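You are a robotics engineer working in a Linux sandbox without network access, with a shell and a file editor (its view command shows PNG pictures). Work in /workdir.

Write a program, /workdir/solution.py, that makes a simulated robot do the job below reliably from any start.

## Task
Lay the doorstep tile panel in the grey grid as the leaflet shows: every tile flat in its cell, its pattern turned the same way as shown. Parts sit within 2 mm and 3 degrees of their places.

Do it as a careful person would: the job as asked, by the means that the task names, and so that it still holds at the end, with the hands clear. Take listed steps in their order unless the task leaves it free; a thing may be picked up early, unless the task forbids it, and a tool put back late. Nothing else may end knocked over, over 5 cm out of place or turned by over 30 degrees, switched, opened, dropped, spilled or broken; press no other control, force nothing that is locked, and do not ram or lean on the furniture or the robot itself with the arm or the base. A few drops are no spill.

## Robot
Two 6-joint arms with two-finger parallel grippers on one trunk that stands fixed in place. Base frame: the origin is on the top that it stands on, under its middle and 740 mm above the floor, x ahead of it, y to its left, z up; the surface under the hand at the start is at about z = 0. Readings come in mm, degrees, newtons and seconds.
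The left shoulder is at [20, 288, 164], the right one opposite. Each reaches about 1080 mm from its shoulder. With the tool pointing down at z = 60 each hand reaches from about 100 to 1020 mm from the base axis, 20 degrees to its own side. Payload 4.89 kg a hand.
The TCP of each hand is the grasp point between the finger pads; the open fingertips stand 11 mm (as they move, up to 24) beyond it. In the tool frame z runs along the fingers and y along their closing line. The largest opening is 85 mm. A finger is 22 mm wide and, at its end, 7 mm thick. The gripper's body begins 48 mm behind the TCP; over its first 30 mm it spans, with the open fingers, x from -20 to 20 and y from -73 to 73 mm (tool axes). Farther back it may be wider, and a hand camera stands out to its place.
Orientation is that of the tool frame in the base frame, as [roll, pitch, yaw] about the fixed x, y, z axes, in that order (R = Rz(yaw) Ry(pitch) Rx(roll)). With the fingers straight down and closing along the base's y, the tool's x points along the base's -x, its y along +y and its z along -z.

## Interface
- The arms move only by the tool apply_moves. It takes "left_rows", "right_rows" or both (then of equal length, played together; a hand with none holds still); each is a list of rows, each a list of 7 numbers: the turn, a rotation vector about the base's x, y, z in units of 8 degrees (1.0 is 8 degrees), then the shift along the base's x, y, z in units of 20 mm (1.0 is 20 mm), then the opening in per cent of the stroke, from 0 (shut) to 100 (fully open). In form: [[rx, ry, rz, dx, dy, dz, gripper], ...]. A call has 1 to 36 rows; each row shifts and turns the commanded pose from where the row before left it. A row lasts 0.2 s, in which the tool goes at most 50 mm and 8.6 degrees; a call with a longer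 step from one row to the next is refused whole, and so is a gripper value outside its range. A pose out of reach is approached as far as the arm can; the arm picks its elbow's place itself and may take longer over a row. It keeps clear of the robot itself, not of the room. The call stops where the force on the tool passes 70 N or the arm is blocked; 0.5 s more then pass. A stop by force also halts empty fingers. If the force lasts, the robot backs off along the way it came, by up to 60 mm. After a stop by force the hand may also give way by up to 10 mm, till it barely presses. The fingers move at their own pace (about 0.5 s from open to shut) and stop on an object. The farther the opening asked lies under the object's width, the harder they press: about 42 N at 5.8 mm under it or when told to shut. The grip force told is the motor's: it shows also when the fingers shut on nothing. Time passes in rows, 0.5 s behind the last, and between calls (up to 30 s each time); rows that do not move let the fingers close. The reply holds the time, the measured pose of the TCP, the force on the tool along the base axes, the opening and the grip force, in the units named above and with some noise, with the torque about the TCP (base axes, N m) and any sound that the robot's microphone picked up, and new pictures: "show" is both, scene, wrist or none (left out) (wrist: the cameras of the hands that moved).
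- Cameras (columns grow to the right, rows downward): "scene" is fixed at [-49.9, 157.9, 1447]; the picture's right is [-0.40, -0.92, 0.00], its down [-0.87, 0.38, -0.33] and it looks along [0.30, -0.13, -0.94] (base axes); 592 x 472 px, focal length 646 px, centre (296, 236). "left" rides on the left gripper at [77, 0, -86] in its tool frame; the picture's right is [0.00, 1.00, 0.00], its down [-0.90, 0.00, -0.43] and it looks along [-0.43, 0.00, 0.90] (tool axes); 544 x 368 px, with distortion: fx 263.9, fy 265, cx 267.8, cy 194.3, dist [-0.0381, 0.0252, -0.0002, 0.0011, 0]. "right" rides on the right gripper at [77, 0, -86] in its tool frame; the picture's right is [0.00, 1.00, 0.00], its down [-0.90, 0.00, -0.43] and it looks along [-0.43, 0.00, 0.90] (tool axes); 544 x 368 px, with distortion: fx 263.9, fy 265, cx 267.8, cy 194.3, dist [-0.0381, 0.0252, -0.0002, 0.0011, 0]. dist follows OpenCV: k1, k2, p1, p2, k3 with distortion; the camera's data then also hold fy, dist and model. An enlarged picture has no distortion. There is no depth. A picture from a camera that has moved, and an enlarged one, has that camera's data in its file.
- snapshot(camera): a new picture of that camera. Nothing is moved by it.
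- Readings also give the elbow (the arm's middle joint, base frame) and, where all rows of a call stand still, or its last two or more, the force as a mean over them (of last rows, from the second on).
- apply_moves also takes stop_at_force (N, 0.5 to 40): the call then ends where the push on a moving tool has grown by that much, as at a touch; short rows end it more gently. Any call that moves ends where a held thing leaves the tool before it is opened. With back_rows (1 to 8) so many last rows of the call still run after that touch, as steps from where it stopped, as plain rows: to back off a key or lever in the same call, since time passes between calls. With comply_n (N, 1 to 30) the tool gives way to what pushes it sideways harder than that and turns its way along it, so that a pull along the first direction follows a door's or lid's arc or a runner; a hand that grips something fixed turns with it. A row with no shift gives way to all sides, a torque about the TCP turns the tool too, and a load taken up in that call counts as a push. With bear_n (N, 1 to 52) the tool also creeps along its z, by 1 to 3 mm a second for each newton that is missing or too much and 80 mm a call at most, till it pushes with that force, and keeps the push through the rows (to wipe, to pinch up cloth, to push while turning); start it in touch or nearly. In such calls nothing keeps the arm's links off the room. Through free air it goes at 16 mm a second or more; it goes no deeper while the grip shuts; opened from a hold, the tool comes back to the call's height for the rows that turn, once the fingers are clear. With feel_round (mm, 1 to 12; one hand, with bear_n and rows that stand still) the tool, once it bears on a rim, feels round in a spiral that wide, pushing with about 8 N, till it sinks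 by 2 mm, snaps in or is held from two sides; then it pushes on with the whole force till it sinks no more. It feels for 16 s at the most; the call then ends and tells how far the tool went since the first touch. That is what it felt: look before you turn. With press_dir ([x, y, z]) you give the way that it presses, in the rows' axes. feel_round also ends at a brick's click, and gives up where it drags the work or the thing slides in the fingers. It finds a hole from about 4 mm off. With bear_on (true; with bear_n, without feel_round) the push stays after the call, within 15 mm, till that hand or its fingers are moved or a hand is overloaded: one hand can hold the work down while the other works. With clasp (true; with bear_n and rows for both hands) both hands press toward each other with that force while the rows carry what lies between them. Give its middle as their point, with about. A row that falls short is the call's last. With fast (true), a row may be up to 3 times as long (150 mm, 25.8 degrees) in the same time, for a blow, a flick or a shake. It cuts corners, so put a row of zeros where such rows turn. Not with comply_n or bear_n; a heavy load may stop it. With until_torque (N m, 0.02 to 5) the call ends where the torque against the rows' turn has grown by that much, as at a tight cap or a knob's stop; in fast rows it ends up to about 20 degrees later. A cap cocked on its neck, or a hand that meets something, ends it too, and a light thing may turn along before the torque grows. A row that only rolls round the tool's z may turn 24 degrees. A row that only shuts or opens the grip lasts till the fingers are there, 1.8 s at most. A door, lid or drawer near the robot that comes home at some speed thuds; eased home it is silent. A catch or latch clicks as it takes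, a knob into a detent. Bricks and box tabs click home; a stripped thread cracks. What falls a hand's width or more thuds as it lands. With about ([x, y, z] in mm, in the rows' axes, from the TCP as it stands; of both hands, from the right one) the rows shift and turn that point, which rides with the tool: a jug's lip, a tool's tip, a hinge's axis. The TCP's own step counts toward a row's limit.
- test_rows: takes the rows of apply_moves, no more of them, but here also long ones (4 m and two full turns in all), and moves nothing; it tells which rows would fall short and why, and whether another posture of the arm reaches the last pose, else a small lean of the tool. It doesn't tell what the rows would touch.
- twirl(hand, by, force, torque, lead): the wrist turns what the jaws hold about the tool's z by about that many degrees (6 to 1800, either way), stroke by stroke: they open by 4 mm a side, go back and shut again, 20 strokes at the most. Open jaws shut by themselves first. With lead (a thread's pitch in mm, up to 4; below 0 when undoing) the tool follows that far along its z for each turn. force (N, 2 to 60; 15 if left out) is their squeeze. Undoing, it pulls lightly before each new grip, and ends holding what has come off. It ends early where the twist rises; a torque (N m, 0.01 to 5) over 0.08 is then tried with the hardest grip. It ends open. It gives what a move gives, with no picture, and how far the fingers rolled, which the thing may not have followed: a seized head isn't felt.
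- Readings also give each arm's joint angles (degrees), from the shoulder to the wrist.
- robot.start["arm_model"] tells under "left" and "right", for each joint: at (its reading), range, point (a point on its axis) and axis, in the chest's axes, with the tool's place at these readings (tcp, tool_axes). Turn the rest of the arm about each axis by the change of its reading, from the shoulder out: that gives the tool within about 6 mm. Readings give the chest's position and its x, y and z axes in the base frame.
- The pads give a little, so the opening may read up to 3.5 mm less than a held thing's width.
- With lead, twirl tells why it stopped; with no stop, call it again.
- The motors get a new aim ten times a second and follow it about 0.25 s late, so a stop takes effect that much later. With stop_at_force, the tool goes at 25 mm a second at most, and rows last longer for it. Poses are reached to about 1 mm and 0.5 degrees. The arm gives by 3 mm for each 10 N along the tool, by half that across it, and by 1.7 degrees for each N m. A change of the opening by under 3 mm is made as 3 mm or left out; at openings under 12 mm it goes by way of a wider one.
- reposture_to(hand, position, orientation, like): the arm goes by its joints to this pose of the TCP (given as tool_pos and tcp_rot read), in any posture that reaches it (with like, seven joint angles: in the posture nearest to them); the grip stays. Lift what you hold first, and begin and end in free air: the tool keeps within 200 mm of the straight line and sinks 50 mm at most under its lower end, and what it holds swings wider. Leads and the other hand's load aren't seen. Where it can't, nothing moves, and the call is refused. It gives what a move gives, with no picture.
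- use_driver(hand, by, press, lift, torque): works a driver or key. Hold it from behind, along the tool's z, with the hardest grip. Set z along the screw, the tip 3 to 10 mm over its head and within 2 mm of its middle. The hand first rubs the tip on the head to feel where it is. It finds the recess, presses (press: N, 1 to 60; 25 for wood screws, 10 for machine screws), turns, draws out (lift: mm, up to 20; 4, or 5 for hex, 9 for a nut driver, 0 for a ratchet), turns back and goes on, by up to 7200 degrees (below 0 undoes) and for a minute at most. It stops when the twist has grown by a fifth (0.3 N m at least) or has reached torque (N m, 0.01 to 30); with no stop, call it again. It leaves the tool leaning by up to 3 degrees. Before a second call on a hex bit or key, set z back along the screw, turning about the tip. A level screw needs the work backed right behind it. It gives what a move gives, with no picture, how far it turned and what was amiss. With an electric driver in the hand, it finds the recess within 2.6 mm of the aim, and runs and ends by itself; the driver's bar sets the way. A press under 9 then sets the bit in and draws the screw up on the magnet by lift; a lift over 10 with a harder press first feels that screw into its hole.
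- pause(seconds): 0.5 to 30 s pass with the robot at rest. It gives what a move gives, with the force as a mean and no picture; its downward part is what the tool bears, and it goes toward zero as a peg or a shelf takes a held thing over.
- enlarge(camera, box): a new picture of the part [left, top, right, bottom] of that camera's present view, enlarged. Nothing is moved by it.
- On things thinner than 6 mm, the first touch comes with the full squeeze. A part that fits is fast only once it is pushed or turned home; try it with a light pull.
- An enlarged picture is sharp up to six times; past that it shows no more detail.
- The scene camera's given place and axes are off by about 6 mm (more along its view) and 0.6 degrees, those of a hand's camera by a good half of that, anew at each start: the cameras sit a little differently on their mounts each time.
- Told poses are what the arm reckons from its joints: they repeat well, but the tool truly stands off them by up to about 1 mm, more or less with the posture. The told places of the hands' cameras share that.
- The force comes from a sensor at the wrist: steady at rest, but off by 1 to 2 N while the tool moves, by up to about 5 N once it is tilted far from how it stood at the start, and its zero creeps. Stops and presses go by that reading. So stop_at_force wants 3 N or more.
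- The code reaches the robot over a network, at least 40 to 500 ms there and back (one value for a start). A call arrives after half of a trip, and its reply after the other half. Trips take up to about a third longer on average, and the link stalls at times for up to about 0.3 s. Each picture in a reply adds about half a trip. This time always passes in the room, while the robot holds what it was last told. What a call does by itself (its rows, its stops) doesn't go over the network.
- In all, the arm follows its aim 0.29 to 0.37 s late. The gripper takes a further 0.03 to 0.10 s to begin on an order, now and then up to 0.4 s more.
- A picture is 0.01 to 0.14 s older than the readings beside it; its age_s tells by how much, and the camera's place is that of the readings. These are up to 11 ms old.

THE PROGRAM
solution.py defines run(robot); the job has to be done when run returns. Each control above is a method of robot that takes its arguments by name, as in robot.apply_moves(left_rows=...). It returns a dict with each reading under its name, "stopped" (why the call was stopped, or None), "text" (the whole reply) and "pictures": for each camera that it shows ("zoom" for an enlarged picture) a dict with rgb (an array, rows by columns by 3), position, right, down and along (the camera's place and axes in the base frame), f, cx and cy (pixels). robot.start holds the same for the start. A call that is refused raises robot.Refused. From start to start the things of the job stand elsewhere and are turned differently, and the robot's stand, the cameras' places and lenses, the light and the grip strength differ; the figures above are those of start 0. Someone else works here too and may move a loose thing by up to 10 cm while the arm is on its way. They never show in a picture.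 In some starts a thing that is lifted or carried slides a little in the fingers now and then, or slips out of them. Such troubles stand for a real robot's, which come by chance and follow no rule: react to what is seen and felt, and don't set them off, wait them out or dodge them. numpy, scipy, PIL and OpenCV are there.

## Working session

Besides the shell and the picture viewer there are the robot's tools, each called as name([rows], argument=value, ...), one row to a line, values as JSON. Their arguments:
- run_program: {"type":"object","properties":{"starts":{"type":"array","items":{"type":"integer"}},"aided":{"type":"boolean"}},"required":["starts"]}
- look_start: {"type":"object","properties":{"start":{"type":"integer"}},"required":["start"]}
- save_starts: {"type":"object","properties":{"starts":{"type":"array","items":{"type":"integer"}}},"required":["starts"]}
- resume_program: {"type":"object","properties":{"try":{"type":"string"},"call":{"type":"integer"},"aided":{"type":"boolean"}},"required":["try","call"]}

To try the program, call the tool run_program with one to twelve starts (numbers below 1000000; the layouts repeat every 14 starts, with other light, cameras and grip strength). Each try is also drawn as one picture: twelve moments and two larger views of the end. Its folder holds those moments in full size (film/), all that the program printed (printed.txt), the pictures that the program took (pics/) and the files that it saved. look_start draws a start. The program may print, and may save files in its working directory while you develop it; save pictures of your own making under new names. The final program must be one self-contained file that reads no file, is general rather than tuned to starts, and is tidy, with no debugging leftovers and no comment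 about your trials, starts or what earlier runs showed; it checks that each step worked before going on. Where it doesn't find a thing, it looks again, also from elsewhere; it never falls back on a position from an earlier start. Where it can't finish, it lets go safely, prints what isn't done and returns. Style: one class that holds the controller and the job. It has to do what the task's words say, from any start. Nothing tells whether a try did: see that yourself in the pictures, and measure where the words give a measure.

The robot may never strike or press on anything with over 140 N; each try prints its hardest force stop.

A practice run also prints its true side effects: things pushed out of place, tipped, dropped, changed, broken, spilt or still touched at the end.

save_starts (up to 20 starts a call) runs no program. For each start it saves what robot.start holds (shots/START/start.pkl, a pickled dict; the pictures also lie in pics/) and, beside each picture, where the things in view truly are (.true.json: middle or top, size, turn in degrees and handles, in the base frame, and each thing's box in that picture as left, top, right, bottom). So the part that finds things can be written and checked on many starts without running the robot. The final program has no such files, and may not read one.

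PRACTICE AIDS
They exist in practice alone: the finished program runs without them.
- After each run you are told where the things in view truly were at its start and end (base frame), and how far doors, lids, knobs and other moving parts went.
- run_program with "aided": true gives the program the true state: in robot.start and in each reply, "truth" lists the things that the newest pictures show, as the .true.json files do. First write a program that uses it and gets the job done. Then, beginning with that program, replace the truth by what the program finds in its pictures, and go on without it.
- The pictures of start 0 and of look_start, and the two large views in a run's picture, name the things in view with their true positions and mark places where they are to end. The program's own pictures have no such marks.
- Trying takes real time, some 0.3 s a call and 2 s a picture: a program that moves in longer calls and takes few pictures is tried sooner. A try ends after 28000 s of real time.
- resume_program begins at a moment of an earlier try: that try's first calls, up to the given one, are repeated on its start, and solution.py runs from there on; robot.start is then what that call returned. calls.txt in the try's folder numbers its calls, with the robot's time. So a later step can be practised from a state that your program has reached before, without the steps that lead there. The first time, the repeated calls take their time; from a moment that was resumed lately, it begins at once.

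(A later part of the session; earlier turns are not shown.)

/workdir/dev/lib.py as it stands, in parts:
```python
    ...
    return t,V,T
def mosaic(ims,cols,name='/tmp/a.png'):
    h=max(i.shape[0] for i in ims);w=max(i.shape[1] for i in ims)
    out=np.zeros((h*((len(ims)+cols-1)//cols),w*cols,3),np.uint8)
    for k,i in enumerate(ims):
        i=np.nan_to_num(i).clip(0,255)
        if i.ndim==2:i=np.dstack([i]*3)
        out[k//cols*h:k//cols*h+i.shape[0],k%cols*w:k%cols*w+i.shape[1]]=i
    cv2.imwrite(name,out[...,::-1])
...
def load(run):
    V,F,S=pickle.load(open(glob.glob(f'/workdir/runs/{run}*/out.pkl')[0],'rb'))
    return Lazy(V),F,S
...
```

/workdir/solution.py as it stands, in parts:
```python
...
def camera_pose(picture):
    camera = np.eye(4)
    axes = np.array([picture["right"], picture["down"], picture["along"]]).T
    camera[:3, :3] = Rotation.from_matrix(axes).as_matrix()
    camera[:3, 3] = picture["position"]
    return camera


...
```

run_program(starts=[110,111,112,113,114,115,116,117,118,119,120,121])

```text
start 110: the program ran to its end; ended at 1322 s after 837 calls; force stops 0; side effects: none; picture: runs/034_start110/film.png
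truly, at the start (base frame, mm): flower tile middle [438.0, 45.0, 6.0], turned -93.0 degrees; black triangle tile middle [258.0, 286.0, 6.0], turned 57.0 degrees; black triangle tile middle [251.0, 209.0, 6.0], turned 57.0 degrees; black triangle tile middle [128.0, -52.0, 6.0], turned 137.0 degrees; black triangle tile middle [424.0, -194.0, 6.0], turned -177.0 degrees; red oblong tile middle [-13.0, 147.0, 6.0], turned 134.0 degrees; green oblong tile middle [432.0, -283.0, 6.0], turned -102.0 degrees; red oblong tile middle [186.0, -380.0, 6.0], turned -37.0 degrees; blue fan tile middle [423.0, 157.0, 6.0], turned -50.0 degrees; blue fan tile middle [386.0, 392.0, 6.0], turned -31.0 degrees; blue fan tile middle [408.0, -124.0, 6.0], turned -40.0 degrees; sawtooth border tile middle [270.0, -238.0, 6.0], turned -36.0 degrees; sawtooth border tile middle [267.0, 412.0, 6.0], turned -140.0 degrees; leaflet middle [593.0, 51.0, 133.0], turned -87.0 degrees
truly, at the end (base frame, mm): flower tile middle [270.0, 40.0, 12.0], turned -135.0 degrees; black triangle tile middle [247.0, 63.0, 12.0], turned 90.0 degrees; black triangle tile middle [292.0, 17.0, 12.0], turned -90.0 degrees; black triangle tile middle [293.0, 63.0, 12.0], turned 0.0 degrees; black triangle tile middle [247.0, 17.0, 12.0], turned 180.0 degrees; red oblong tile middle [207.0, 40.0, 12.0], turned 90.0 degrees; green oblong tile middle [270.0, 103.0, 12.0], turned -180.0 degrees; red oblong tile middle [333.0, 40.0, 12.0], turned -89.0 degrees; green oblong tile middle [270.0, -23.0, 12.0], turned 180.0 degrees; blue fan tile middle [207.0, 103.0, 12.0], turned 89.0 degrees; blue fan tile middle [333.0, -23.0, 12.0], turned -91.0 degrees; blue fan tile middle [207.0, -24.0, 12.0], turned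 180.0 degrees; blue fan tile middle [333.0, 103.0, 12.0], turned 0.0 degrees; sawtooth border tile middle [270.0, -58.0, 12.0], turned -90.0 degrees
Lost hold of a tile (green oblong).
Lost hold of a tile (red oblong).

start 111: the program ran to its end; ended at 1046 s after 706 calls; force stops 0; side effects: none; picture: runs/034_start111/film.png
truly, at the start (base frame, mm): flower tile middle [479.0, -54.0, 6.0], turned 160.0 degrees; black triangle tile middle [45.0, 144.0, 6.0], turned -160.0 degrees; black triangle tile middle [221.0, 242.0, 6.0], turned 149.0 degrees; black triangle tile middle [114.0, 12.0, 6.0], turned -30.0 degrees; red oblong tile middle [291.0, 312.0, 6.0], turned -6.0 degrees; green oblong tile middle [577.0, -269.0, 6.0], turned 80.0 degrees; green oblong tile middle [128.0, 100.0, 6.0], turned -134.0 degrees; blue fan tile middle [253.0, 563.0, 6.0], turned -74.0 degrees; blue fan tile middle [546.0, 395.0, 6.0], turned -115.0 degrees; blue fan tile middle [111.0, -124.0, 6.0], turned 164.0 degrees; blue fan tile middle [338.0, 488.0, 6.0], turned -148.0 degrees; sawtooth border tile middle [198.0, -356.0, 6.0], turned 160.0 degrees; sawtooth border tile middle [256.0, 410.0, 6.0], turned -107.0 degrees; leaflet middle [634.0, 55.0, 133.0], turned -90.0 degrees
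truly, at the end (base frame, mm): flower tile middle [320.0, 90.0, 12.0], turned 135.0 degrees; black triangle tile middle [342.0, 67.0, 12.0], turned -90.0 degrees; black triangle tile middle [343.0, 112.0, 12.0], turned 0.0 degrees; black triangle tile middle [297.0, 67.0, 12.0], turned 180.0 degrees; black triangle tile middle [297.0, 112.0, 12.0], turned 90.0 degrees; red oblong tile middle [383.0, 90.0, 12.0], turned -90.0 degrees; green oblong tile middle [320.0, 153.0, 12.0], turned 0.0 degrees; red oblong tile middle [257.0, 90.0, 12.0], turned -91.0 degrees; green oblong tile middle [320.0, 27.0, 12.0], turned 180.0 degrees; blue fan tile middle [384.0, 152.0, 12.0], turned 0.0 degrees; blue fan tile middle [383.0, 26.0, 12.0], turned -90.0 degrees; blue fan tile middle [257.0, 153.0, 12.0], turned 90.0 degrees; blue fan tile middle [257.0, 27.0, 12.0], turned -180.0 degrees; sawtooth border tile middle [320.0, 188.0, 12.0], turned 90.0 degrees; sawtooth border tile middle [320.0, -8.0, 12.0], turned -90.0 degrees

start 112: the program ran to its end; ended at 1062 s after 701 calls; force stops 0; side effects: none; picture: runs/034_start112/film.png
truly, at the start (base frame, mm): flower tile middle [448.0, -173.0, 6.0], turned 124.0 degrees; black triangle tile middle [254.0, 168.0, 6.0], turned 3.0 degrees; black triangle tile middle [96.0, 4.0, 6.0], turned -117.0 degrees; black triangle tile middle [137.0, -128.0, 6.0], turned 13.0 degrees; red oblong tile middle [179.0, -23.0, 6.0], turned 51.0 degrees; green oblong tile middle [253.0, -217.0, 6.0], turned -29.0 degrees; red oblong tile middle [390.0, -399.0, 6.0], turned -19.0 degrees; green oblong tile middle [85.0, 286.0, 6.0], turned 36.0 degrees; blue fan tile middle [484.0, 74.0, 6.0], turned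 -117.0 degrees; blue fan tile middle [502.0, 360.0, 6.0], turned 3.0 degrees; blue fan tile middle [473.0, -298.0, 6.0], turned 19.0 degrees; blue fan tile middle [434.0, 224.0, 6.0], turned -170.0 degrees; sawtooth border tile middle [326.0, -317.0, 6.0], turned -91.0 degrees; sawtooth border tile middle [353.0, 225.0, 6.0], turned -14.0 degrees; leaflet middle [653.0, -28.0, 133.0], turned -90.0 degrees
truly, at the end (base frame, mm): flower tile middle [320.0, -10.0, 12.0], turned 135.0 degrees; black triangle tile middle [343.0, -33.0, 12.0], turned -90.0 degrees; black triangle tile middle [343.0, 13.0, 12.0], turned 0.0 degrees; black triangle tile middle [297.0, -33.0, 12.0], turned 180.0 degrees; black triangle tile middle [297.0, 13.0, 12.0], turned 90.0 degrees; red oblong tile middle [257.0, -10.0, 12.0], turned 90.0 degrees; green oblong tile middle [320.0, -73.0, 12.0], turned 0.0 degrees; red oblong tile middle [383.0, -11.0, 12.0], turned -90.0 degrees; green oblong tile middle [320.0, 53.0, 12.0], turned 0.0 degrees; blue fan tile middle [257.0, 53.0, 12.0], turned 90.0 degrees; blue fan tile middle [383.0, 53.0, 12.0], turned 0.0 degrees; blue fan tile middle [383.0, -73.0, 12.0], turned -90.0 degrees; blue fan tile middle [257.0, -74.0, 12.0], turned -180.0 degrees; sawtooth border tile middle [320.0, 88.0, 12.0], turned 90.0 degrees; sawtooth border tile middle [319.0, -109.0, 12.0], turned -90.0 degrees

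start 113: the program ran to its end; ended at 1289 s after 806 calls; force stops 0; side effects: none; picture: runs/034_start113/film.png
truly, at the start (base frame, mm): flower tile middle [420.0, -199.0, 6.0], turned 119.0 degrees; black triangle tile middle [388.0, 170.0, 6.0], turned 119.0 degrees; black triangle tile middle [136.0, 67.0, 6.0], turned 36.0 degrees; black triangle tile middle [496.0, -285.0, 6.0], turned -179.0 degrees; red oblong tile middle [219.0, 366.0, 6.0], turned 121.0 degrees; green oblong tile middle [294.0, -216.0, 6.0], turned -91.0 degrees; red oblong tile middle [365.0, -477.0, 6.0], turned 92.0 degrees; green oblong tile middle [291.0, 188.0, 6.0], turned 59.0 degrees; blue fan tile middle [469.0, 78.0, 6.0], turned -59.0 degrees; blue fan tile middle [482.0, 249.0, 6.0], turned 131.0 degrees; blue fan tile middle [484.0, -17.0, 6.0], turned 11.0 degrees; sawtooth border tile middle [292.0, -355.0, 6.0], turned -89.0 degrees; sawtooth border tile middle [137.0, 202.0, 6.0], turned -137.0 degrees; leaflet middle [628.0, -69.0, 133.0], turned -90.0 degrees
truly, at the end (base frame, mm): flower tile middle [320.0, -10.0, 12.0], turned 135.0 degrees; black triangle tile middle [343.0, 12.0, 12.0], turned 0.0 degrees; black triangle tile middle [342.0, -33.0, 12.0], turned -89.0 degrees; black triangle tile middle [297.0, -33.0, 12.0], turned -180.0 degrees; black triangle tile middle [298.0, 13.0, 12.0], turned 90.0 degrees; red oblong tile middle [383.0, -10.0, 12.0], turned 89.0 degrees; green oblong tile middle [320.0, -73.0, 12.0], turned 0.0 degrees; red oblong tile middle [257.0, -10.0, 12.0], turned 90.0 degrees; green oblong tile middle [320.0, 52.0, 12.0], turned 0.0 degrees; blue fan tile middle [257.0, -74.0, 12.0],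 turned -180.0 degrees; blue fan tile middle [257.0, 53.0, 12.0], turned 90.0 degrees; blue fan tile middle [384.0, 53.0, 12.0], turned 0.0 degrees; blue fan tile middle [383.0, -73.0, 12.0], turned -91.0 degrees; sawtooth border tile middle [320.0, 88.0, 12.0], turned 90.0 degrees; sawtooth border tile middle [320.0, -109.0, 12.0], turned -90.0 degrees
Lost hold of a tile (green oblong).
Lost hold of a tile (red oblong).
Lost hold of a tile (sawtooth).
Lost hold of a tile (fan).

start 114: the program ran to its end; ended at 1945 s after 1101 calls; force stops 0; side effects: none; picture: runs/034_start114/film.png
truly, at the start (base frame, mm): flower tile middle [201.0, -390.0, 6.0], turned -58.0 degrees; black triangle tile middle [153.0, -41.0, 6.0], turned -76.0 degrees; black triangle tile middle [167.0, 56.0, 6.0], turned -127.0 degrees; black triangle tile middle [422.0, -274.0, 6.0], turned 174.0 degrees; black triangle tile middle [236.0, -293.0, 6.0], turned -94.0 degrees; red oblong tile middle [326.0, 78.0, 6.0], turned 14.0 degrees; green oblong tile middle [93.0, -142.0, 6.0], turned 26.0 degrees; red oblong tile middle [509.0, -446.0, 6.0], turned -171.0 degrees; blue fan tile middle [467.0, -87.0, 6.0], turned 64.0 degrees; blue fan tile middle [581.0, 185.0, 6.0], turned 165.0 degrees; blue fan tile middle [31.0, -231.0, 6.0], turned -58.0 degrees; blue fan tile middle [480.0, -165.0, 6.0], turned 52.0 degrees; sawtooth border tile middle [329.0, -500.0, 6.0], turned 84.0 degrees; sawtooth border tile middle [243.0, 186.0, 6.0], turned -121.0 degrees; leaflet middle [636.0, -84.0, 133.0], turned -90.0 degrees
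truly, at the end (base frame, mm): flower tile middle [320.0, -110.0, 12.0], turned -45.0 degrees; black triangle tile middle [343.0, -133.0, 12.0], turned -90.0 degrees; black triangle tile middle [342.0, -87.0, 12.0], turned 0.0 degrees; black triangle tile middle [297.0, -133.0, 12.0], turned 180.0 degrees; black triangle tile middle [298.0, -87.0, 12.0], turned 90.0 degrees; red oblong tile middle [257.0, -110.0, 12.0], turned 90.0 degrees; green oblong tile middle [320.0, -173.0, 12.0], turned 0.0 degrees; red oblong tile middle [383.0, -110.0, 12.0], turned -90.0 degrees; green oblong tile middle [320.0, -47.0, 12.0], turned -180.0 degrees; blue fan tile middle [257.0, -47.0, 12.0], turned 90.0 degrees; blue fan tile middle [383.0, -173.0, 12.0], turned -89.0 degrees; blue fan tile middle [383.0, -47.0, 12.0], turned 0.0 degrees; blue fan tile middle [257.0, -173.0, 12.0], turned 179.0 degrees; sawtooth border tile middle [320.0, -208.0, 12.0], turned -90.0 degrees; sawtooth border tile middle [320.0, -12.0, 12.0], turned 90.0 degrees
Lost hold of a tile (triangle).
Lost hold of a tile (red oblong).
Lost hold of a tile (sawtooth).

start 115: the program ran to its end; ended at 1446 s after 826 calls; force stops 0; side effects: none; picture: runs/034_start115/film.png
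truly, at the start (base frame, mm): flower tile middle [405.0, -247.0, 6.0], turned 55.0 degrees; black triangle tile middle [8.0, 240.0, 6.0], turned -54.0 degrees; black triangle tile middle [187.0, -173.0, 6.0], turned -156.0 degrees; red oblong tile middle [-15.0, 122.0, 6.0], turned -63.0 degrees; green oblong tile middle [194.0, 436.0, 6.0], turned 76.0 degrees; blue fan tile middle [408.0, -24.0, 6.0], turned -79.0 degrees; blue fan tile middle [415.0, 135.0, 6.0], turned 138.0 degrees; blue fan tile middle [200.0, -349.0, 6.0], turned -36.0 degrees; blue fan tile middle [461.0, 384.0, 6.0], turned 57.0 degrees; sawtooth border tile middle [142.0, -282.0, 6.0], turned 83.0 degrees; sawtooth border tile middle [369.0, 341.0, 6.0], turned -2.0 degrees; leaflet middle [570.0, 28.0, 133.0], turned -91.0 degrees
truly, at the end (base frame, mm): flower tile middle [270.0, 40.0, 12.0], turned 45.0 degrees; black triangle tile middle [247.0, 63.0, 12.0], turned 91.0 degrees; black triangle tile middle [293.0, 17.0, 12.0], turned -90.0 degrees; black triangle tile middle [247.0, 17.0, 12.0], turned 180.0 degrees; black triangle tile middle [293.0, 62.0, 12.0], turned 0.0 degrees; red oblong tile middle [207.0, 40.0, 12.0], turned -90.0 degrees; green oblong tile middle [270.0, -23.0, 12.0], turned 0.0 degrees; red oblong tile middle [333.0, 39.0, 12.0], turned 90.0 degrees; green oblong tile middle [270.0, 103.0, 12.0], turned 0.0 degrees; blue fan tile middle [207.0, -23.0, 12.0], turned 179.0 degrees; blue fan tile middle [207.0, 103.0, 12.0], turned 90.0 degrees; blue fan tile middle [333.0, 103.0, 12.0], turned 1.0 degrees; blue fan tile middle [333.0, -23.0, 12.0], turned -91.0 degrees; sawtooth border tile middle [270.0, 138.0, 12.0], turned 90.0 degrees; sawtooth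 border tile middle [270.0, -58.0, 12.0], turned -90.0 degrees
Lost hold of a tile (flower).
Lost hold of a tile (green oblong).

start 116: the program ran to its end; ended at 1057 s after 705 calls; force stops 0; side effects: none; picture: runs/034_start116/film.png
truly, at the start (base frame, mm): flower tile middle [267.0, -330.0, 6.0], turned -89.0 degrees; black triangle tile middle [249.0, 52.0, 6.0], turned 63.0 degrees; black triangle tile middle [109.0, 61.0, 6.0], turned -9.0 degrees; black triangle tile middle [320.0, -505.0, 6.0], turned 50.0 degrees; black triangle tile middle [463.0, -191.0, 6.0], turned -57.0 degrees; red oblong tile middle [453.0, 116.0, 6.0], turned 103.0 degrees; green oblong tile middle [163.0, -53.0, 6.0], turned 121.0 degrees; red oblong tile middle [139.0, -199.0, 6.0], turned -82.0 degrees; green oblong tile middle [295.0, 137.0, 6.0], turned -12.0 degrees; blue fan tile middle [225.0, 336.0, 6.0], turned 124.0 degrees; blue fan tile middle [373.0, 244.0, 6.0], turned -21.0 degrees; blue fan tile middle [473.0, -504.0, 6.0], turned -36.0 degrees; blue fan tile middle [470.0, 11.0, 6.0], turned -32.0 degrees; sawtooth border tile middle [234.0, -568.0, 6.0], turned -86.0 degrees; sawtooth border tile middle [172.0, 224.0, 6.0], turned -111.0 degrees; leaflet middle [626.0, -42.0, 133.0], turned -95.0 degrees
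truly, at the end (base frame, mm): flower tile middle [320.0, -110.0, 12.0], turned -45.0 degrees; black triangle tile middle [297.0, -133.0, 12.0], turned 180.0 degrees; black triangle tile middle [297.0, -88.0, 12.0], turned 90.0 degrees; black triangle tile middle [343.0, -87.0, 12.0], turned -1.0 degrees; black triangle tile middle [343.0, -133.0, 12.0], turned -90.0 degrees; red oblong tile middle [257.0, -110.0, 12.0], turned 90.0 degrees; green oblong tile middle [320.0, -47.0, 12.0], turned 180.0 degrees; red oblong tile middle [383.0, -110.0, 12.0], turned -90.0 degrees; green oblong tile middle [320.0, -173.0, 12.0], turned 0.0 degrees; blue fan tile middle [383.0, -47.0, 12.0], turned 0.0 degrees; blue fan tile middle [383.0, -173.0, 12.0], turned -90.0 degrees; blue fan tile middle [257.0, -173.0, 12.0], turned 180.0 degrees; blue fan tile middle [257.0, -47.0, 12.0], turned 90.0 degrees; sawtooth border tile middle [320.0, -208.0, 12.0], turned -90.0 degrees; sawtooth border tile middle [320.0, -12.0, 12.0], turned 90.0 degrees

start 117: the program ran to its end; ended at 1178 s after 706 calls; force stops 0; side effects: none; picture: runs/034_start117/film.png
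truly, at the start (base frame, mm): flower tile middle [328.0, -203.0, 6.0], turned -3.0 degrees; black triangle tile middle [324.0, 248.0, 6.0], turned -132.0 degrees; black triangle tile middle [457.0, 288.0, 6.0], turned 40.0 degrees; black triangle tile middle [238.0, -245.0, 6.0], turned 71.0 degrees; black triangle tile middle [315.0, -109.0, 6.0], turned -146.0 degrees; green oblong tile middle [464.0, -56.0, 6.0], turned 39.0 degrees; red oblong tile middle [108.0, 91.0, 6.0], turned -13.0 degrees; green oblong tile middle [479.0, 54.0, 6.0], turned -31.0 degrees; blue fan tile middle [71.0, 187.0, 6.0], turned 80.0 degrees; blue fan tile middle [390.0, 294.0, 6.0], turned 83.0 degrees; blue fan tile middle [405.0, -165.0, 6.0], turned -146.0 degrees; blue fan tile middle [395.0, 218.0, 6.0], turned 161.0 degrees; sawtooth border tile middle [333.0, -355.0, 6.0], turned 94.0 degrees; sawtooth border tile middle [288.0, 362.0, 6.0], turned 78.0 degrees; leaflet middle [643.0, 23.0, 133.0], turned -89.0 degrees
truly, at the end (base frame, mm): flower tile middle [320.0, 40.0, 12.0], turned -45.0 degrees; black triangle tile middle [298.0, 17.0, 12.0], turned -180.0 degrees; black triangle tile middle [343.0, 18.0, 12.0], turned -90.0 degrees; black triangle tile middle [343.0, 63.0, 12.0], turned -1.0 degrees; black triangle tile middle [298.0, 63.0, 12.0], turned 90.0 degrees; red oblong tile middle [257.0, 40.0, 12.0], turned 90.0 degrees; green oblong tile middle [320.0, 103.0, 12.0], turned 0.0 degrees; red oblong tile middle [383.0, 40.0, 12.0], turned -90.0 degrees; green oblong tile middle [320.0, -23.0, 12.0], turned 0.0 degrees; blue fan tile middle [383.0, 102.0, 12.0], turned 0.0 degrees; blue fan tile middle [257.0, 103.0, 12.0], turned 90.0 degrees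; blue fan tile middle [383.0, -23.0, 12.0], turned -89.0 degrees; blue fan tile middle [257.0, -23.0, 12.0], turned 180.0 degrees; sawtooth border tile middle [320.0, -58.0, 12.0], turned -90.0 degrees; sawtooth border tile middle [320.0, 137.0, 12.0], turned 90.0 degrees

start 118: the program ran to its end; ended at 1169 s after 764 calls; force stops 0; side effects: none; picture: runs/034_start118/film.png
truly, at the start (base frame, mm): flower tile middle [232.0, -285.0, 6.0], turned 13.0 degrees; black triangle tile middle [503.0, -10.0, 6.0], turned 129.0 degrees; black triangle tile middle [355.0, 56.0, 6.0], turned -68.0 degrees; black triangle tile middle [159.0, -219.0, 6.0], turned 10.0 degrees; black triangle tile middle [407.0, -384.0, 6.0], turned -47.0 degrees; red oblong tile middle [346.0, 323.0, 6.0], turned -111.0 degrees; green oblong tile middle [314.0, -474.0, 6.0], turned -12.0 degrees; red oblong tile middle [512.0, -405.0, 6.0], turned -136.0 degrees; green oblong tile middle [114.0, -108.0, 6.0], turned -158.0 degrees; blue fan tile middle [484.0, 155.0, 6.0], turned 93.0 degrees; blue fan tile middle [168.0, -373.0, 6.0], turned 24.0 degrees; blue fan tile middle [475.0, -151.0, 6.0], turned 122.0 degrees; sawtooth border tile middle [174.0, -531.0, 6.0], turned 17.0 degrees; sawtooth border tile middle [356.0, 179.0, 6.0], turned 167.0 degrees; leaflet middle [648.0, -116.0, 133.0], turned -88.0 degrees
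truly, at the end (base frame, mm): flower tile middle [321.0, -110.0, 12.0], turned 45.0 degrees; black triangle tile middle [343.0, -88.0, 12.0], turned 0.0 degrees; black triangle tile middle [297.0, -133.0, 12.0], turned 180.0 degrees; black triangle tile middle [297.0, -88.0, 12.0], turned 90.0 degrees; black triangle tile middle [343.0, -133.0, 12.0], turned -90.0 degrees; red oblong tile middle [257.0, -110.0, 12.0], turned -90.0 degrees; green oblong tile middle [320.0, -47.0, 12.0], turned 0.0 degrees; red oblong tile middle [383.0, -110.0, 12.0], turned -90.0 degrees; green oblong tile middle [320.0, -173.0, 12.0], turned 180.0 degrees; blue fan tile middle [383.0, -173.0, 12.0], turned -90.0 degrees; blue fan tile middle [257.0, -47.0, 12.0], turned 90.0 degrees; blue fan tile middle [383.0, -47.0, 12.0], turned -1.0 degrees; blue fan tile middle [257.0, -173.0, 12.0], turned -179.0 degrees; sawtooth border tile middle [320.0, -12.0, 12.0], turned 90.0 degrees; sawtooth border tile middle [320.0, -208.0, 12.0], turned -90.0 degrees
Lost hold of a tile (sawtooth).
Lost hold of a tile (sawtooth).
Lost hold of a tile (fan).

start 119: the program ran to its end; ended at 1322 s after 887 calls; force stops 0; side effects: none; picture: runs/034_start119/film.png
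truly, at the start (base frame, mm): flower tile middle [307.0, -96.0, 6.0], turned 35.0 degrees; black triangle tile middle [155.0, 251.0, 6.0], turned 138.0 degrees; black triangle tile middle [132.0, 517.0, 6.0], turned -175.0 degrees; black triangle tile middle [420.0, -321.0, 6.0], turned -60.0 degrees; red oblong tile middle [465.0, 190.0, 6.0], turned 79.0 degrees; green oblong tile middle [540.0, -170.0, 6.0], turned -2.0 degrees; green oblong tile middle [288.0, 301.0, 6.0], turned 66.0 degrees; blue fan tile middle [489.0, 102.0, 6.0], turned 172.0 degrees; blue fan tile middle [246.0, 390.0, 6.0], turned -63.0 degrees; blue fan tile middle [475.0, 14.0, 6.0], turned 41.0 degrees; blue fan tile middle [502.0, 339.0, 6.0], turned -94.0 degrees; sawtooth border tile middle [232.0, -303.0, 6.0], turned -175.0 degrees; sawtooth border tile middle [408.0, 324.0, 6.0], turned 147.0 degrees; leaflet middle [636.0, 87.0, 133.0], turned -89.0 degrees
truly, at the end (base frame, mm): flower tile middle [320.0, 90.0, 12.0], turned 45.0 degrees; black triangle tile middle [343.0, 113.0, 12.0], turned 0.0 degrees; black triangle tile middle [297.0, 113.0, 12.0], turned 90.0 degrees; black triangle tile middle [343.0, 67.0, 12.0], turned -90.0 degrees; black triangle tile middle [297.0, 67.0, 12.0], turned -180.0 degrees; red oblong tile middle [257.0, 90.0, 12.0], turned 90.0 degrees; green oblong tile middle [320.0, 153.0, 12.0], turned 0.0 degrees; red oblong tile middle [383.0, 90.0, 12.0], turned 90.0 degrees; green oblong tile middle [320.0, 27.0, 12.0], turned 0.0 degrees; blue fan tile middle [257.0, 27.0, 12.0], turned -180.0 degrees; blue fan tile middle [383.0, 153.0, 12.0], turned -1.0 degrees; blue fan tile middle [258.0, 153.0, 12.0], turned 90.0 degrees; blue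 fan tile middle [383.0, 27.0, 12.0], turned -90.0 degrees; sawtooth border tile middle [320.0, 188.0, 12.0], turned 90.0 degrees; sawtooth border tile middle [320.0, -8.0, 12.0], turned -90.0 degrees
Lost hold of a tile (green oblong).
Lost hold of a tile (red oblong).
Lost hold of a tile (fan).
Lost hold of a tile (fan).

start 120: the program ran to its end; ended at 1121 s after 722 calls; force stops 0; side effects: none; picture: runs/034_start120/film.png
truly, at the start (base frame, mm): flower tile middle [444.0, -179.0, 6.0], turned 149.0 degrees; black triangle tile middle [167.0, 228.0, 6.0], turned 88.0 degrees; black triangle tile middle [468.0, 88.0, 6.0], turned 92.0 degrees; black triangle tile middle [193.0, 4.0, 6.0], turned 90.0 degrees; red oblong tile middle [117.0, 93.0, 6.0], turned 158.0 degrees; green oblong tile middle [233.0, -145.0, 6.0], turned -150.0 degrees; red oblong tile middle [273.0, -263.0, 6.0], turned 41.0 degrees; green oblong tile middle [330.0, 258.0, 6.0], turned 115.0 degrees; blue fan tile middle [474.0, 466.0, 6.0], turned -69.0 degrees; blue fan tile middle [172.0, 173.0, 6.0], turned -4.0 degrees; blue fan tile middle [466.0, -70.0, 6.0], turned 12.0 degrees; blue fan tile middle [444.0, 258.0, 6.0], turned -20.0 degrees; sawtooth border tile middle [354.0, -394.0, 6.0], turned 92.0 degrees; sawtooth border tile middle [255.0, 304.0, 6.0], turned 1.0 degrees; leaflet middle [637.0, 55.0, 133.0], turned -85.0 degrees
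truly, at the end (base frame, mm): flower tile middle [320.0, 40.0, 12.0], turned 135.0 degrees; black triangle tile middle [343.0, 63.0, 12.0], turned -1.0 degrees; black triangle tile middle [297.0, 63.0, 12.0], turned 90.0 degrees; black triangle tile middle [343.0, 17.0, 12.0], turned -90.0 degrees; black triangle tile middle [297.0, 17.0, 12.0], turned -179.0 degrees; red oblong tile middle [257.0, 40.0, 12.0], turned 90.0 degrees; green oblong tile middle [320.0, 103.0, 12.0], turned -180.0 degrees; red oblong tile middle [383.0, 40.0, 12.0], turned 90.0 degrees; green oblong tile middle [320.0, -23.0, 12.0], turned -180.0 degrees; blue fan tile middle [383.0, 103.0, 12.0], turned 0.0 degrees; blue fan tile middle [257.0, 103.0, 12.0], turned 90.0 degrees; blue fan tile middle [257.0, -23.0, 12.0], turned -180.0 degrees; blue fan tile middle [383.0, -23.0, 12.0], turned -91.0 degrees; sawtooth border tile middle [320.0, -58.0, 12.0], turned -90.0 degrees; sawtooth border tile middle [320.0, 138.0, 12.0], turned 90.0 degrees

start 121: the program ran to its end; ended at 1226 s after 789 calls; force stops 0; side effects: none; picture: runs/034_start121/film.png
truly, at the start (base frame, mm): flower tile middle [414.0, -208.0, 6.0], turned -43.0 degrees; black triangle tile middle [206.0, 225.0, 6.0], turned -165.0 degrees; black triangle tile middle [117.0, 51.0, 6.0], turned 125.0 degrees; black triangle tile middle [139.0, -87.0, 6.0], turned 73.0 degrees; black triangle tile middle [243.0, -352.0, 6.0], turned -101.0 degrees; red oblong tile middle [65.0, 294.0, 6.0], turned -60.0 degrees; green oblong tile middle [-6.0, -245.0, 6.0], turned -86.0 degrees; red oblong tile middle [220.0, -207.0, 6.0], turned -170.0 degrees; green oblong tile middle [348.0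, 338.0, 6.0], turned 180.0 degrees; blue fan tile middle [396.0, 200.0, 6.0], turned -118.0 degrees; blue fan tile middle [552.0, 292.0, 6.0], turned 12.0 degrees; blue fan tile middle [426.0, 19.0, 6.0], turned -80.0 degrees; sawtooth border tile middle [383.0, -383.0, 6.0], turned -13.0 degrees; sawtooth border tile middle [315.0, 487.0, 6.0], turned 13.0 degrees; leaflet middle [588.0, 13.0, 133.0], turned -91.0 degrees
truly, at the end (base frame, mm): flower tile middle [270.0, 40.0, 12.0], turned -45.0 degrees; black triangle tile middle [248.0, 63.0, 12.0], turned 90.0 degrees; black triangle tile middle [293.0, 17.0, 12.0], turned -90.0 degrees; black triangle tile middle [247.0, 17.0, 12.0], turned -179.0 degrees; black triangle tile middle [293.0, 63.0, 12.0], turned -1.0 degrees; red oblong tile middle [333.0, 40.0, 12.0], turned -90.0 degrees; green oblong tile middle [270.0, 103.0, 12.0], turned 0.0 degrees; red oblong tile middle [207.0, 40.0, 12.0], turned -90.0 degrees; green oblong tile middle [270.0, -23.0, 12.0], turned 180.0 degrees; blue fan tile middle [207.0, 103.0, 12.0], turned 90.0 degrees; blue fan tile middle [333.0, -23.0, 12.0], turned -90.0 degrees; blue fan tile middle [333.0, 103.0, 12.0], turned 0.0 degrees; blue fan tile middle [207.0, -23.0, 12.0], turned 180.0 degrees; sawtooth border tile middle [270.0, -58.0, 12.0], turned -90.0 degrees; sawtooth border tile middle [270.0, 138.0, 12.0], turned 90.0 degrees
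Lost hold of a tile (flower).
Lost hold of a tile (fan).
Lost hold of a tile (fan).
```

```bash
cd /workdir; cmp solution.py dev/keep/final_c.py && cmp solution.py runs/034_start110/solution.py && echo "same file"; ls runs/034_start110/pics | tail -8; python3 - <<'E'
import glob,json,cv2,numpy as np
C={0:(320,-10),1:(320,-10),10:(320,-10),2:(320,-110),4:(320,-110),6:(320,-110),3:(270,40),9:(270,40),12:(270,40),5:(320,40),8:(320,40),11:(320,40),7:(320,90),13:(320,90)}
ims=[]
for s in range(110,122):
    fs=[f for f in sorted(glob.glob(f'runs/034_start{s}/pics/*.png')) if 'zoom' not in f and 'scene' not in f]
    cx,cy=C[s%14];best=None
    for f in fs[::-1][:4]:
        try: j=json.load(open(f[:-4]+'.json'))
        except Exception: continue
        if j['position'][2]>220: best=(f,j);break
    if best is None: print(s,'none',fs[-2:]);continue
    f,j=best;im=cv2.imread(f)
    u,v=np.meshgrid(np.arange(150,-150,-.9),np.arange(110,-110,-.9))
    P=np.dstack([cx+v,cy+u,np.full(u.shape,18.)])-j['position']
    z=P@j['along'];x=P@j['right']/z*j['f']+j['cx'];y=P@j['down']/z*j['f']+j['cy']
    o=cv2.remap(im,x.astype('f4'),y.astype('f4'),cv2.INTER_CUBIC);cv2.putText(o,str(s),(3,14),0,.5,(0,255,255),1);ims.append(o);print(s,f.split('/')[-1],end='; ')
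while len(ims)%4: ims.append(0*ims[0])
cv2.imwrite('/tmp/a.png',np.vstack([np.hstack(ims[i:i+4]) for i in range(0,len(ims),4)]))
E
```

```text
same file
859_zoom.json
859_zoom.png
860_zoom.json
860_zoom.png
888_left.json
888_left.png
889_zoom.json
889_zoom.png
110 849_left.png; 111 713_left.png; 112 710_right.png; 113 819_right.png; 114 none ['runs/034_start114/pics/974_left.png', 'runs/034_start114/pics/981_left.png']
115 830_right.png; 116 722_left.png; 117 726_left.png; 118 774_right.png; 119 899_left.png; 120 742_left.png; 121 801_right.png; 
```

View /tmp/a.png

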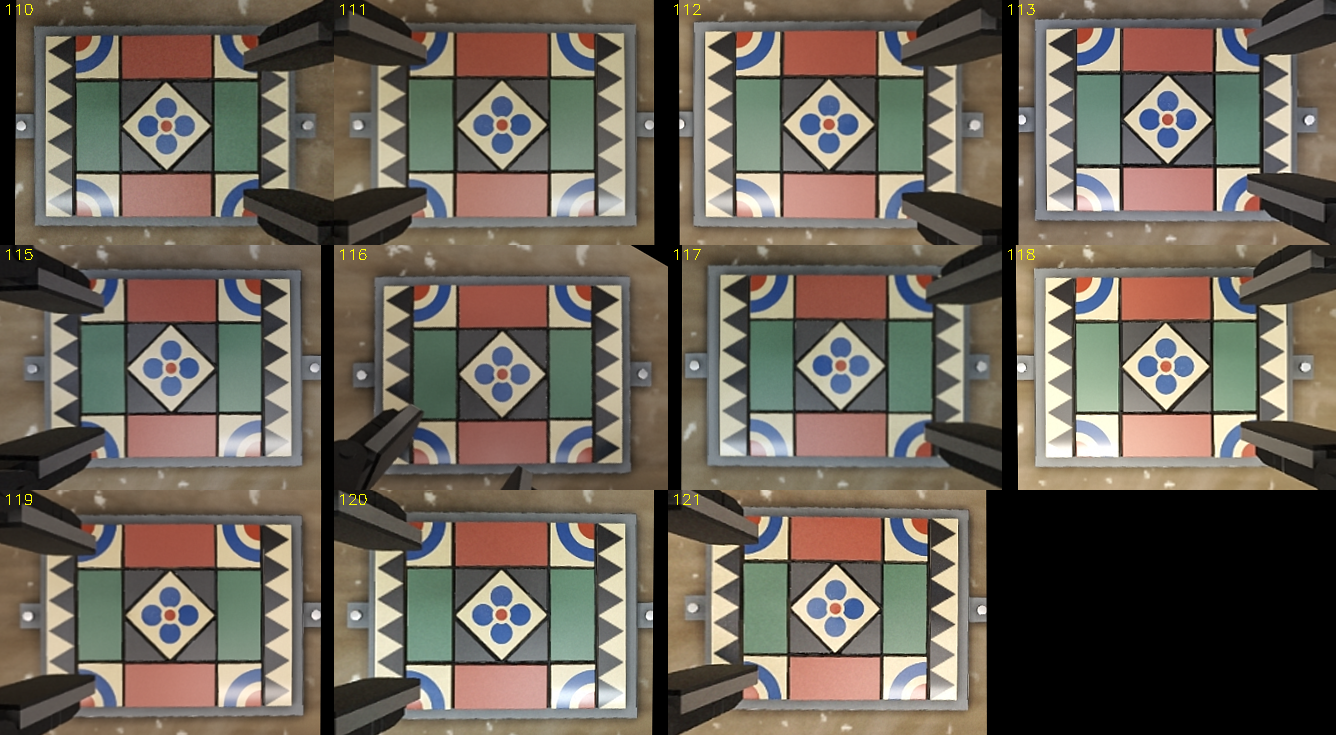

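```bash
cd /workdir; python3 - <<'E'
import glob,json,cv2,numpy as np,os
fs=sorted((f for f in glob.glob('runs/034_start114/pics/*.png') if 'zoom' not in f and 'scene' not in f),key=lambda f:int(os.path.basename(f).split('_')[0]))
f=[f for f in fs if json.load(open(f[:-4]+'.json'))['position'][2]>220][-1]
lf=[g for g in fs if int(os.path.basename(g).split('_')[0])>0][0];print(f,lf)
a=cv2.resize(cv2.imread(f),None,fx=1.4,fy=1.4,interpolation=cv2.INTER_CUBIC)
b=cv2.imread(lf)[20:230,130:420];b=cv2.resize(b,(int(290*a.shape[0]/210),a.shape[0]),interpolation=cv2.INTER_CUBIC)
cv2.imwrite('/tmp/a.png',np.hstack([a,b]))
E
cat runs/034_*/printed.txt | sort | uniq -c; grep -l "Lost hold" runs/034_*/printed.txt | wc -l
```

```text
runs/034_start114/pics/1110_right.png runs/034_start114/pics/011_left.png
      6 Lost hold of a tile (fan).
      2 Lost hold of a tile (flower).
      4 Lost hold of a tile (green oblong).
      4 Lost hold of a tile (red oblong).
      4 Lost hold of a tile (sawtooth).
      1 Lost hold of a tile (triangle).
7
```

View /tmp/a.png

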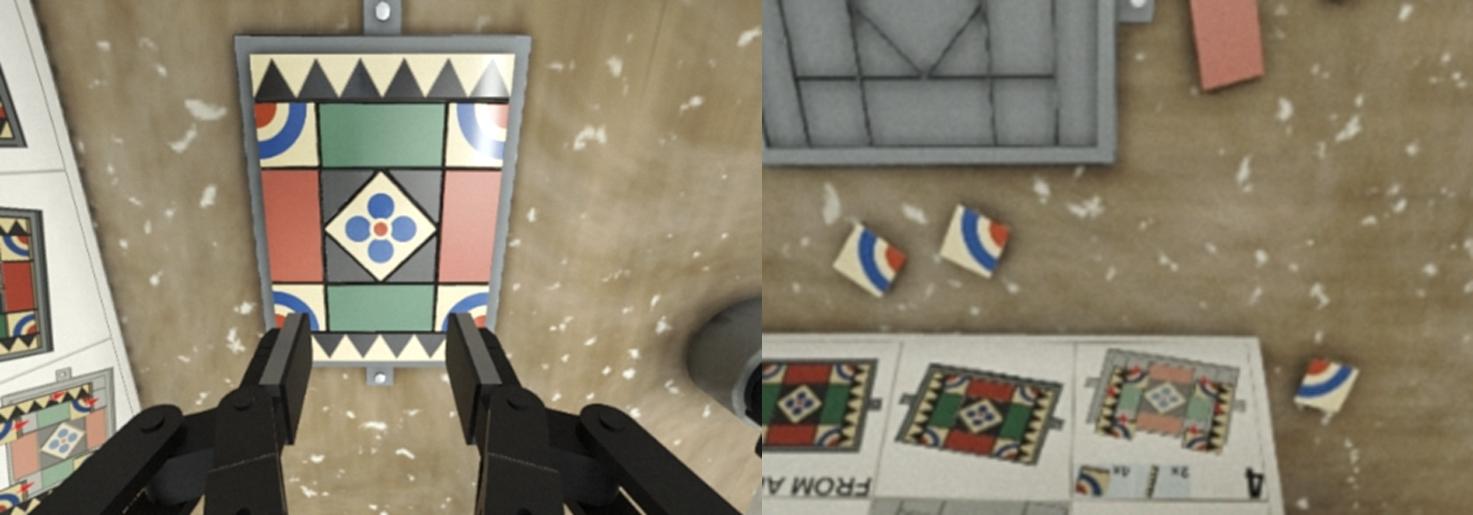

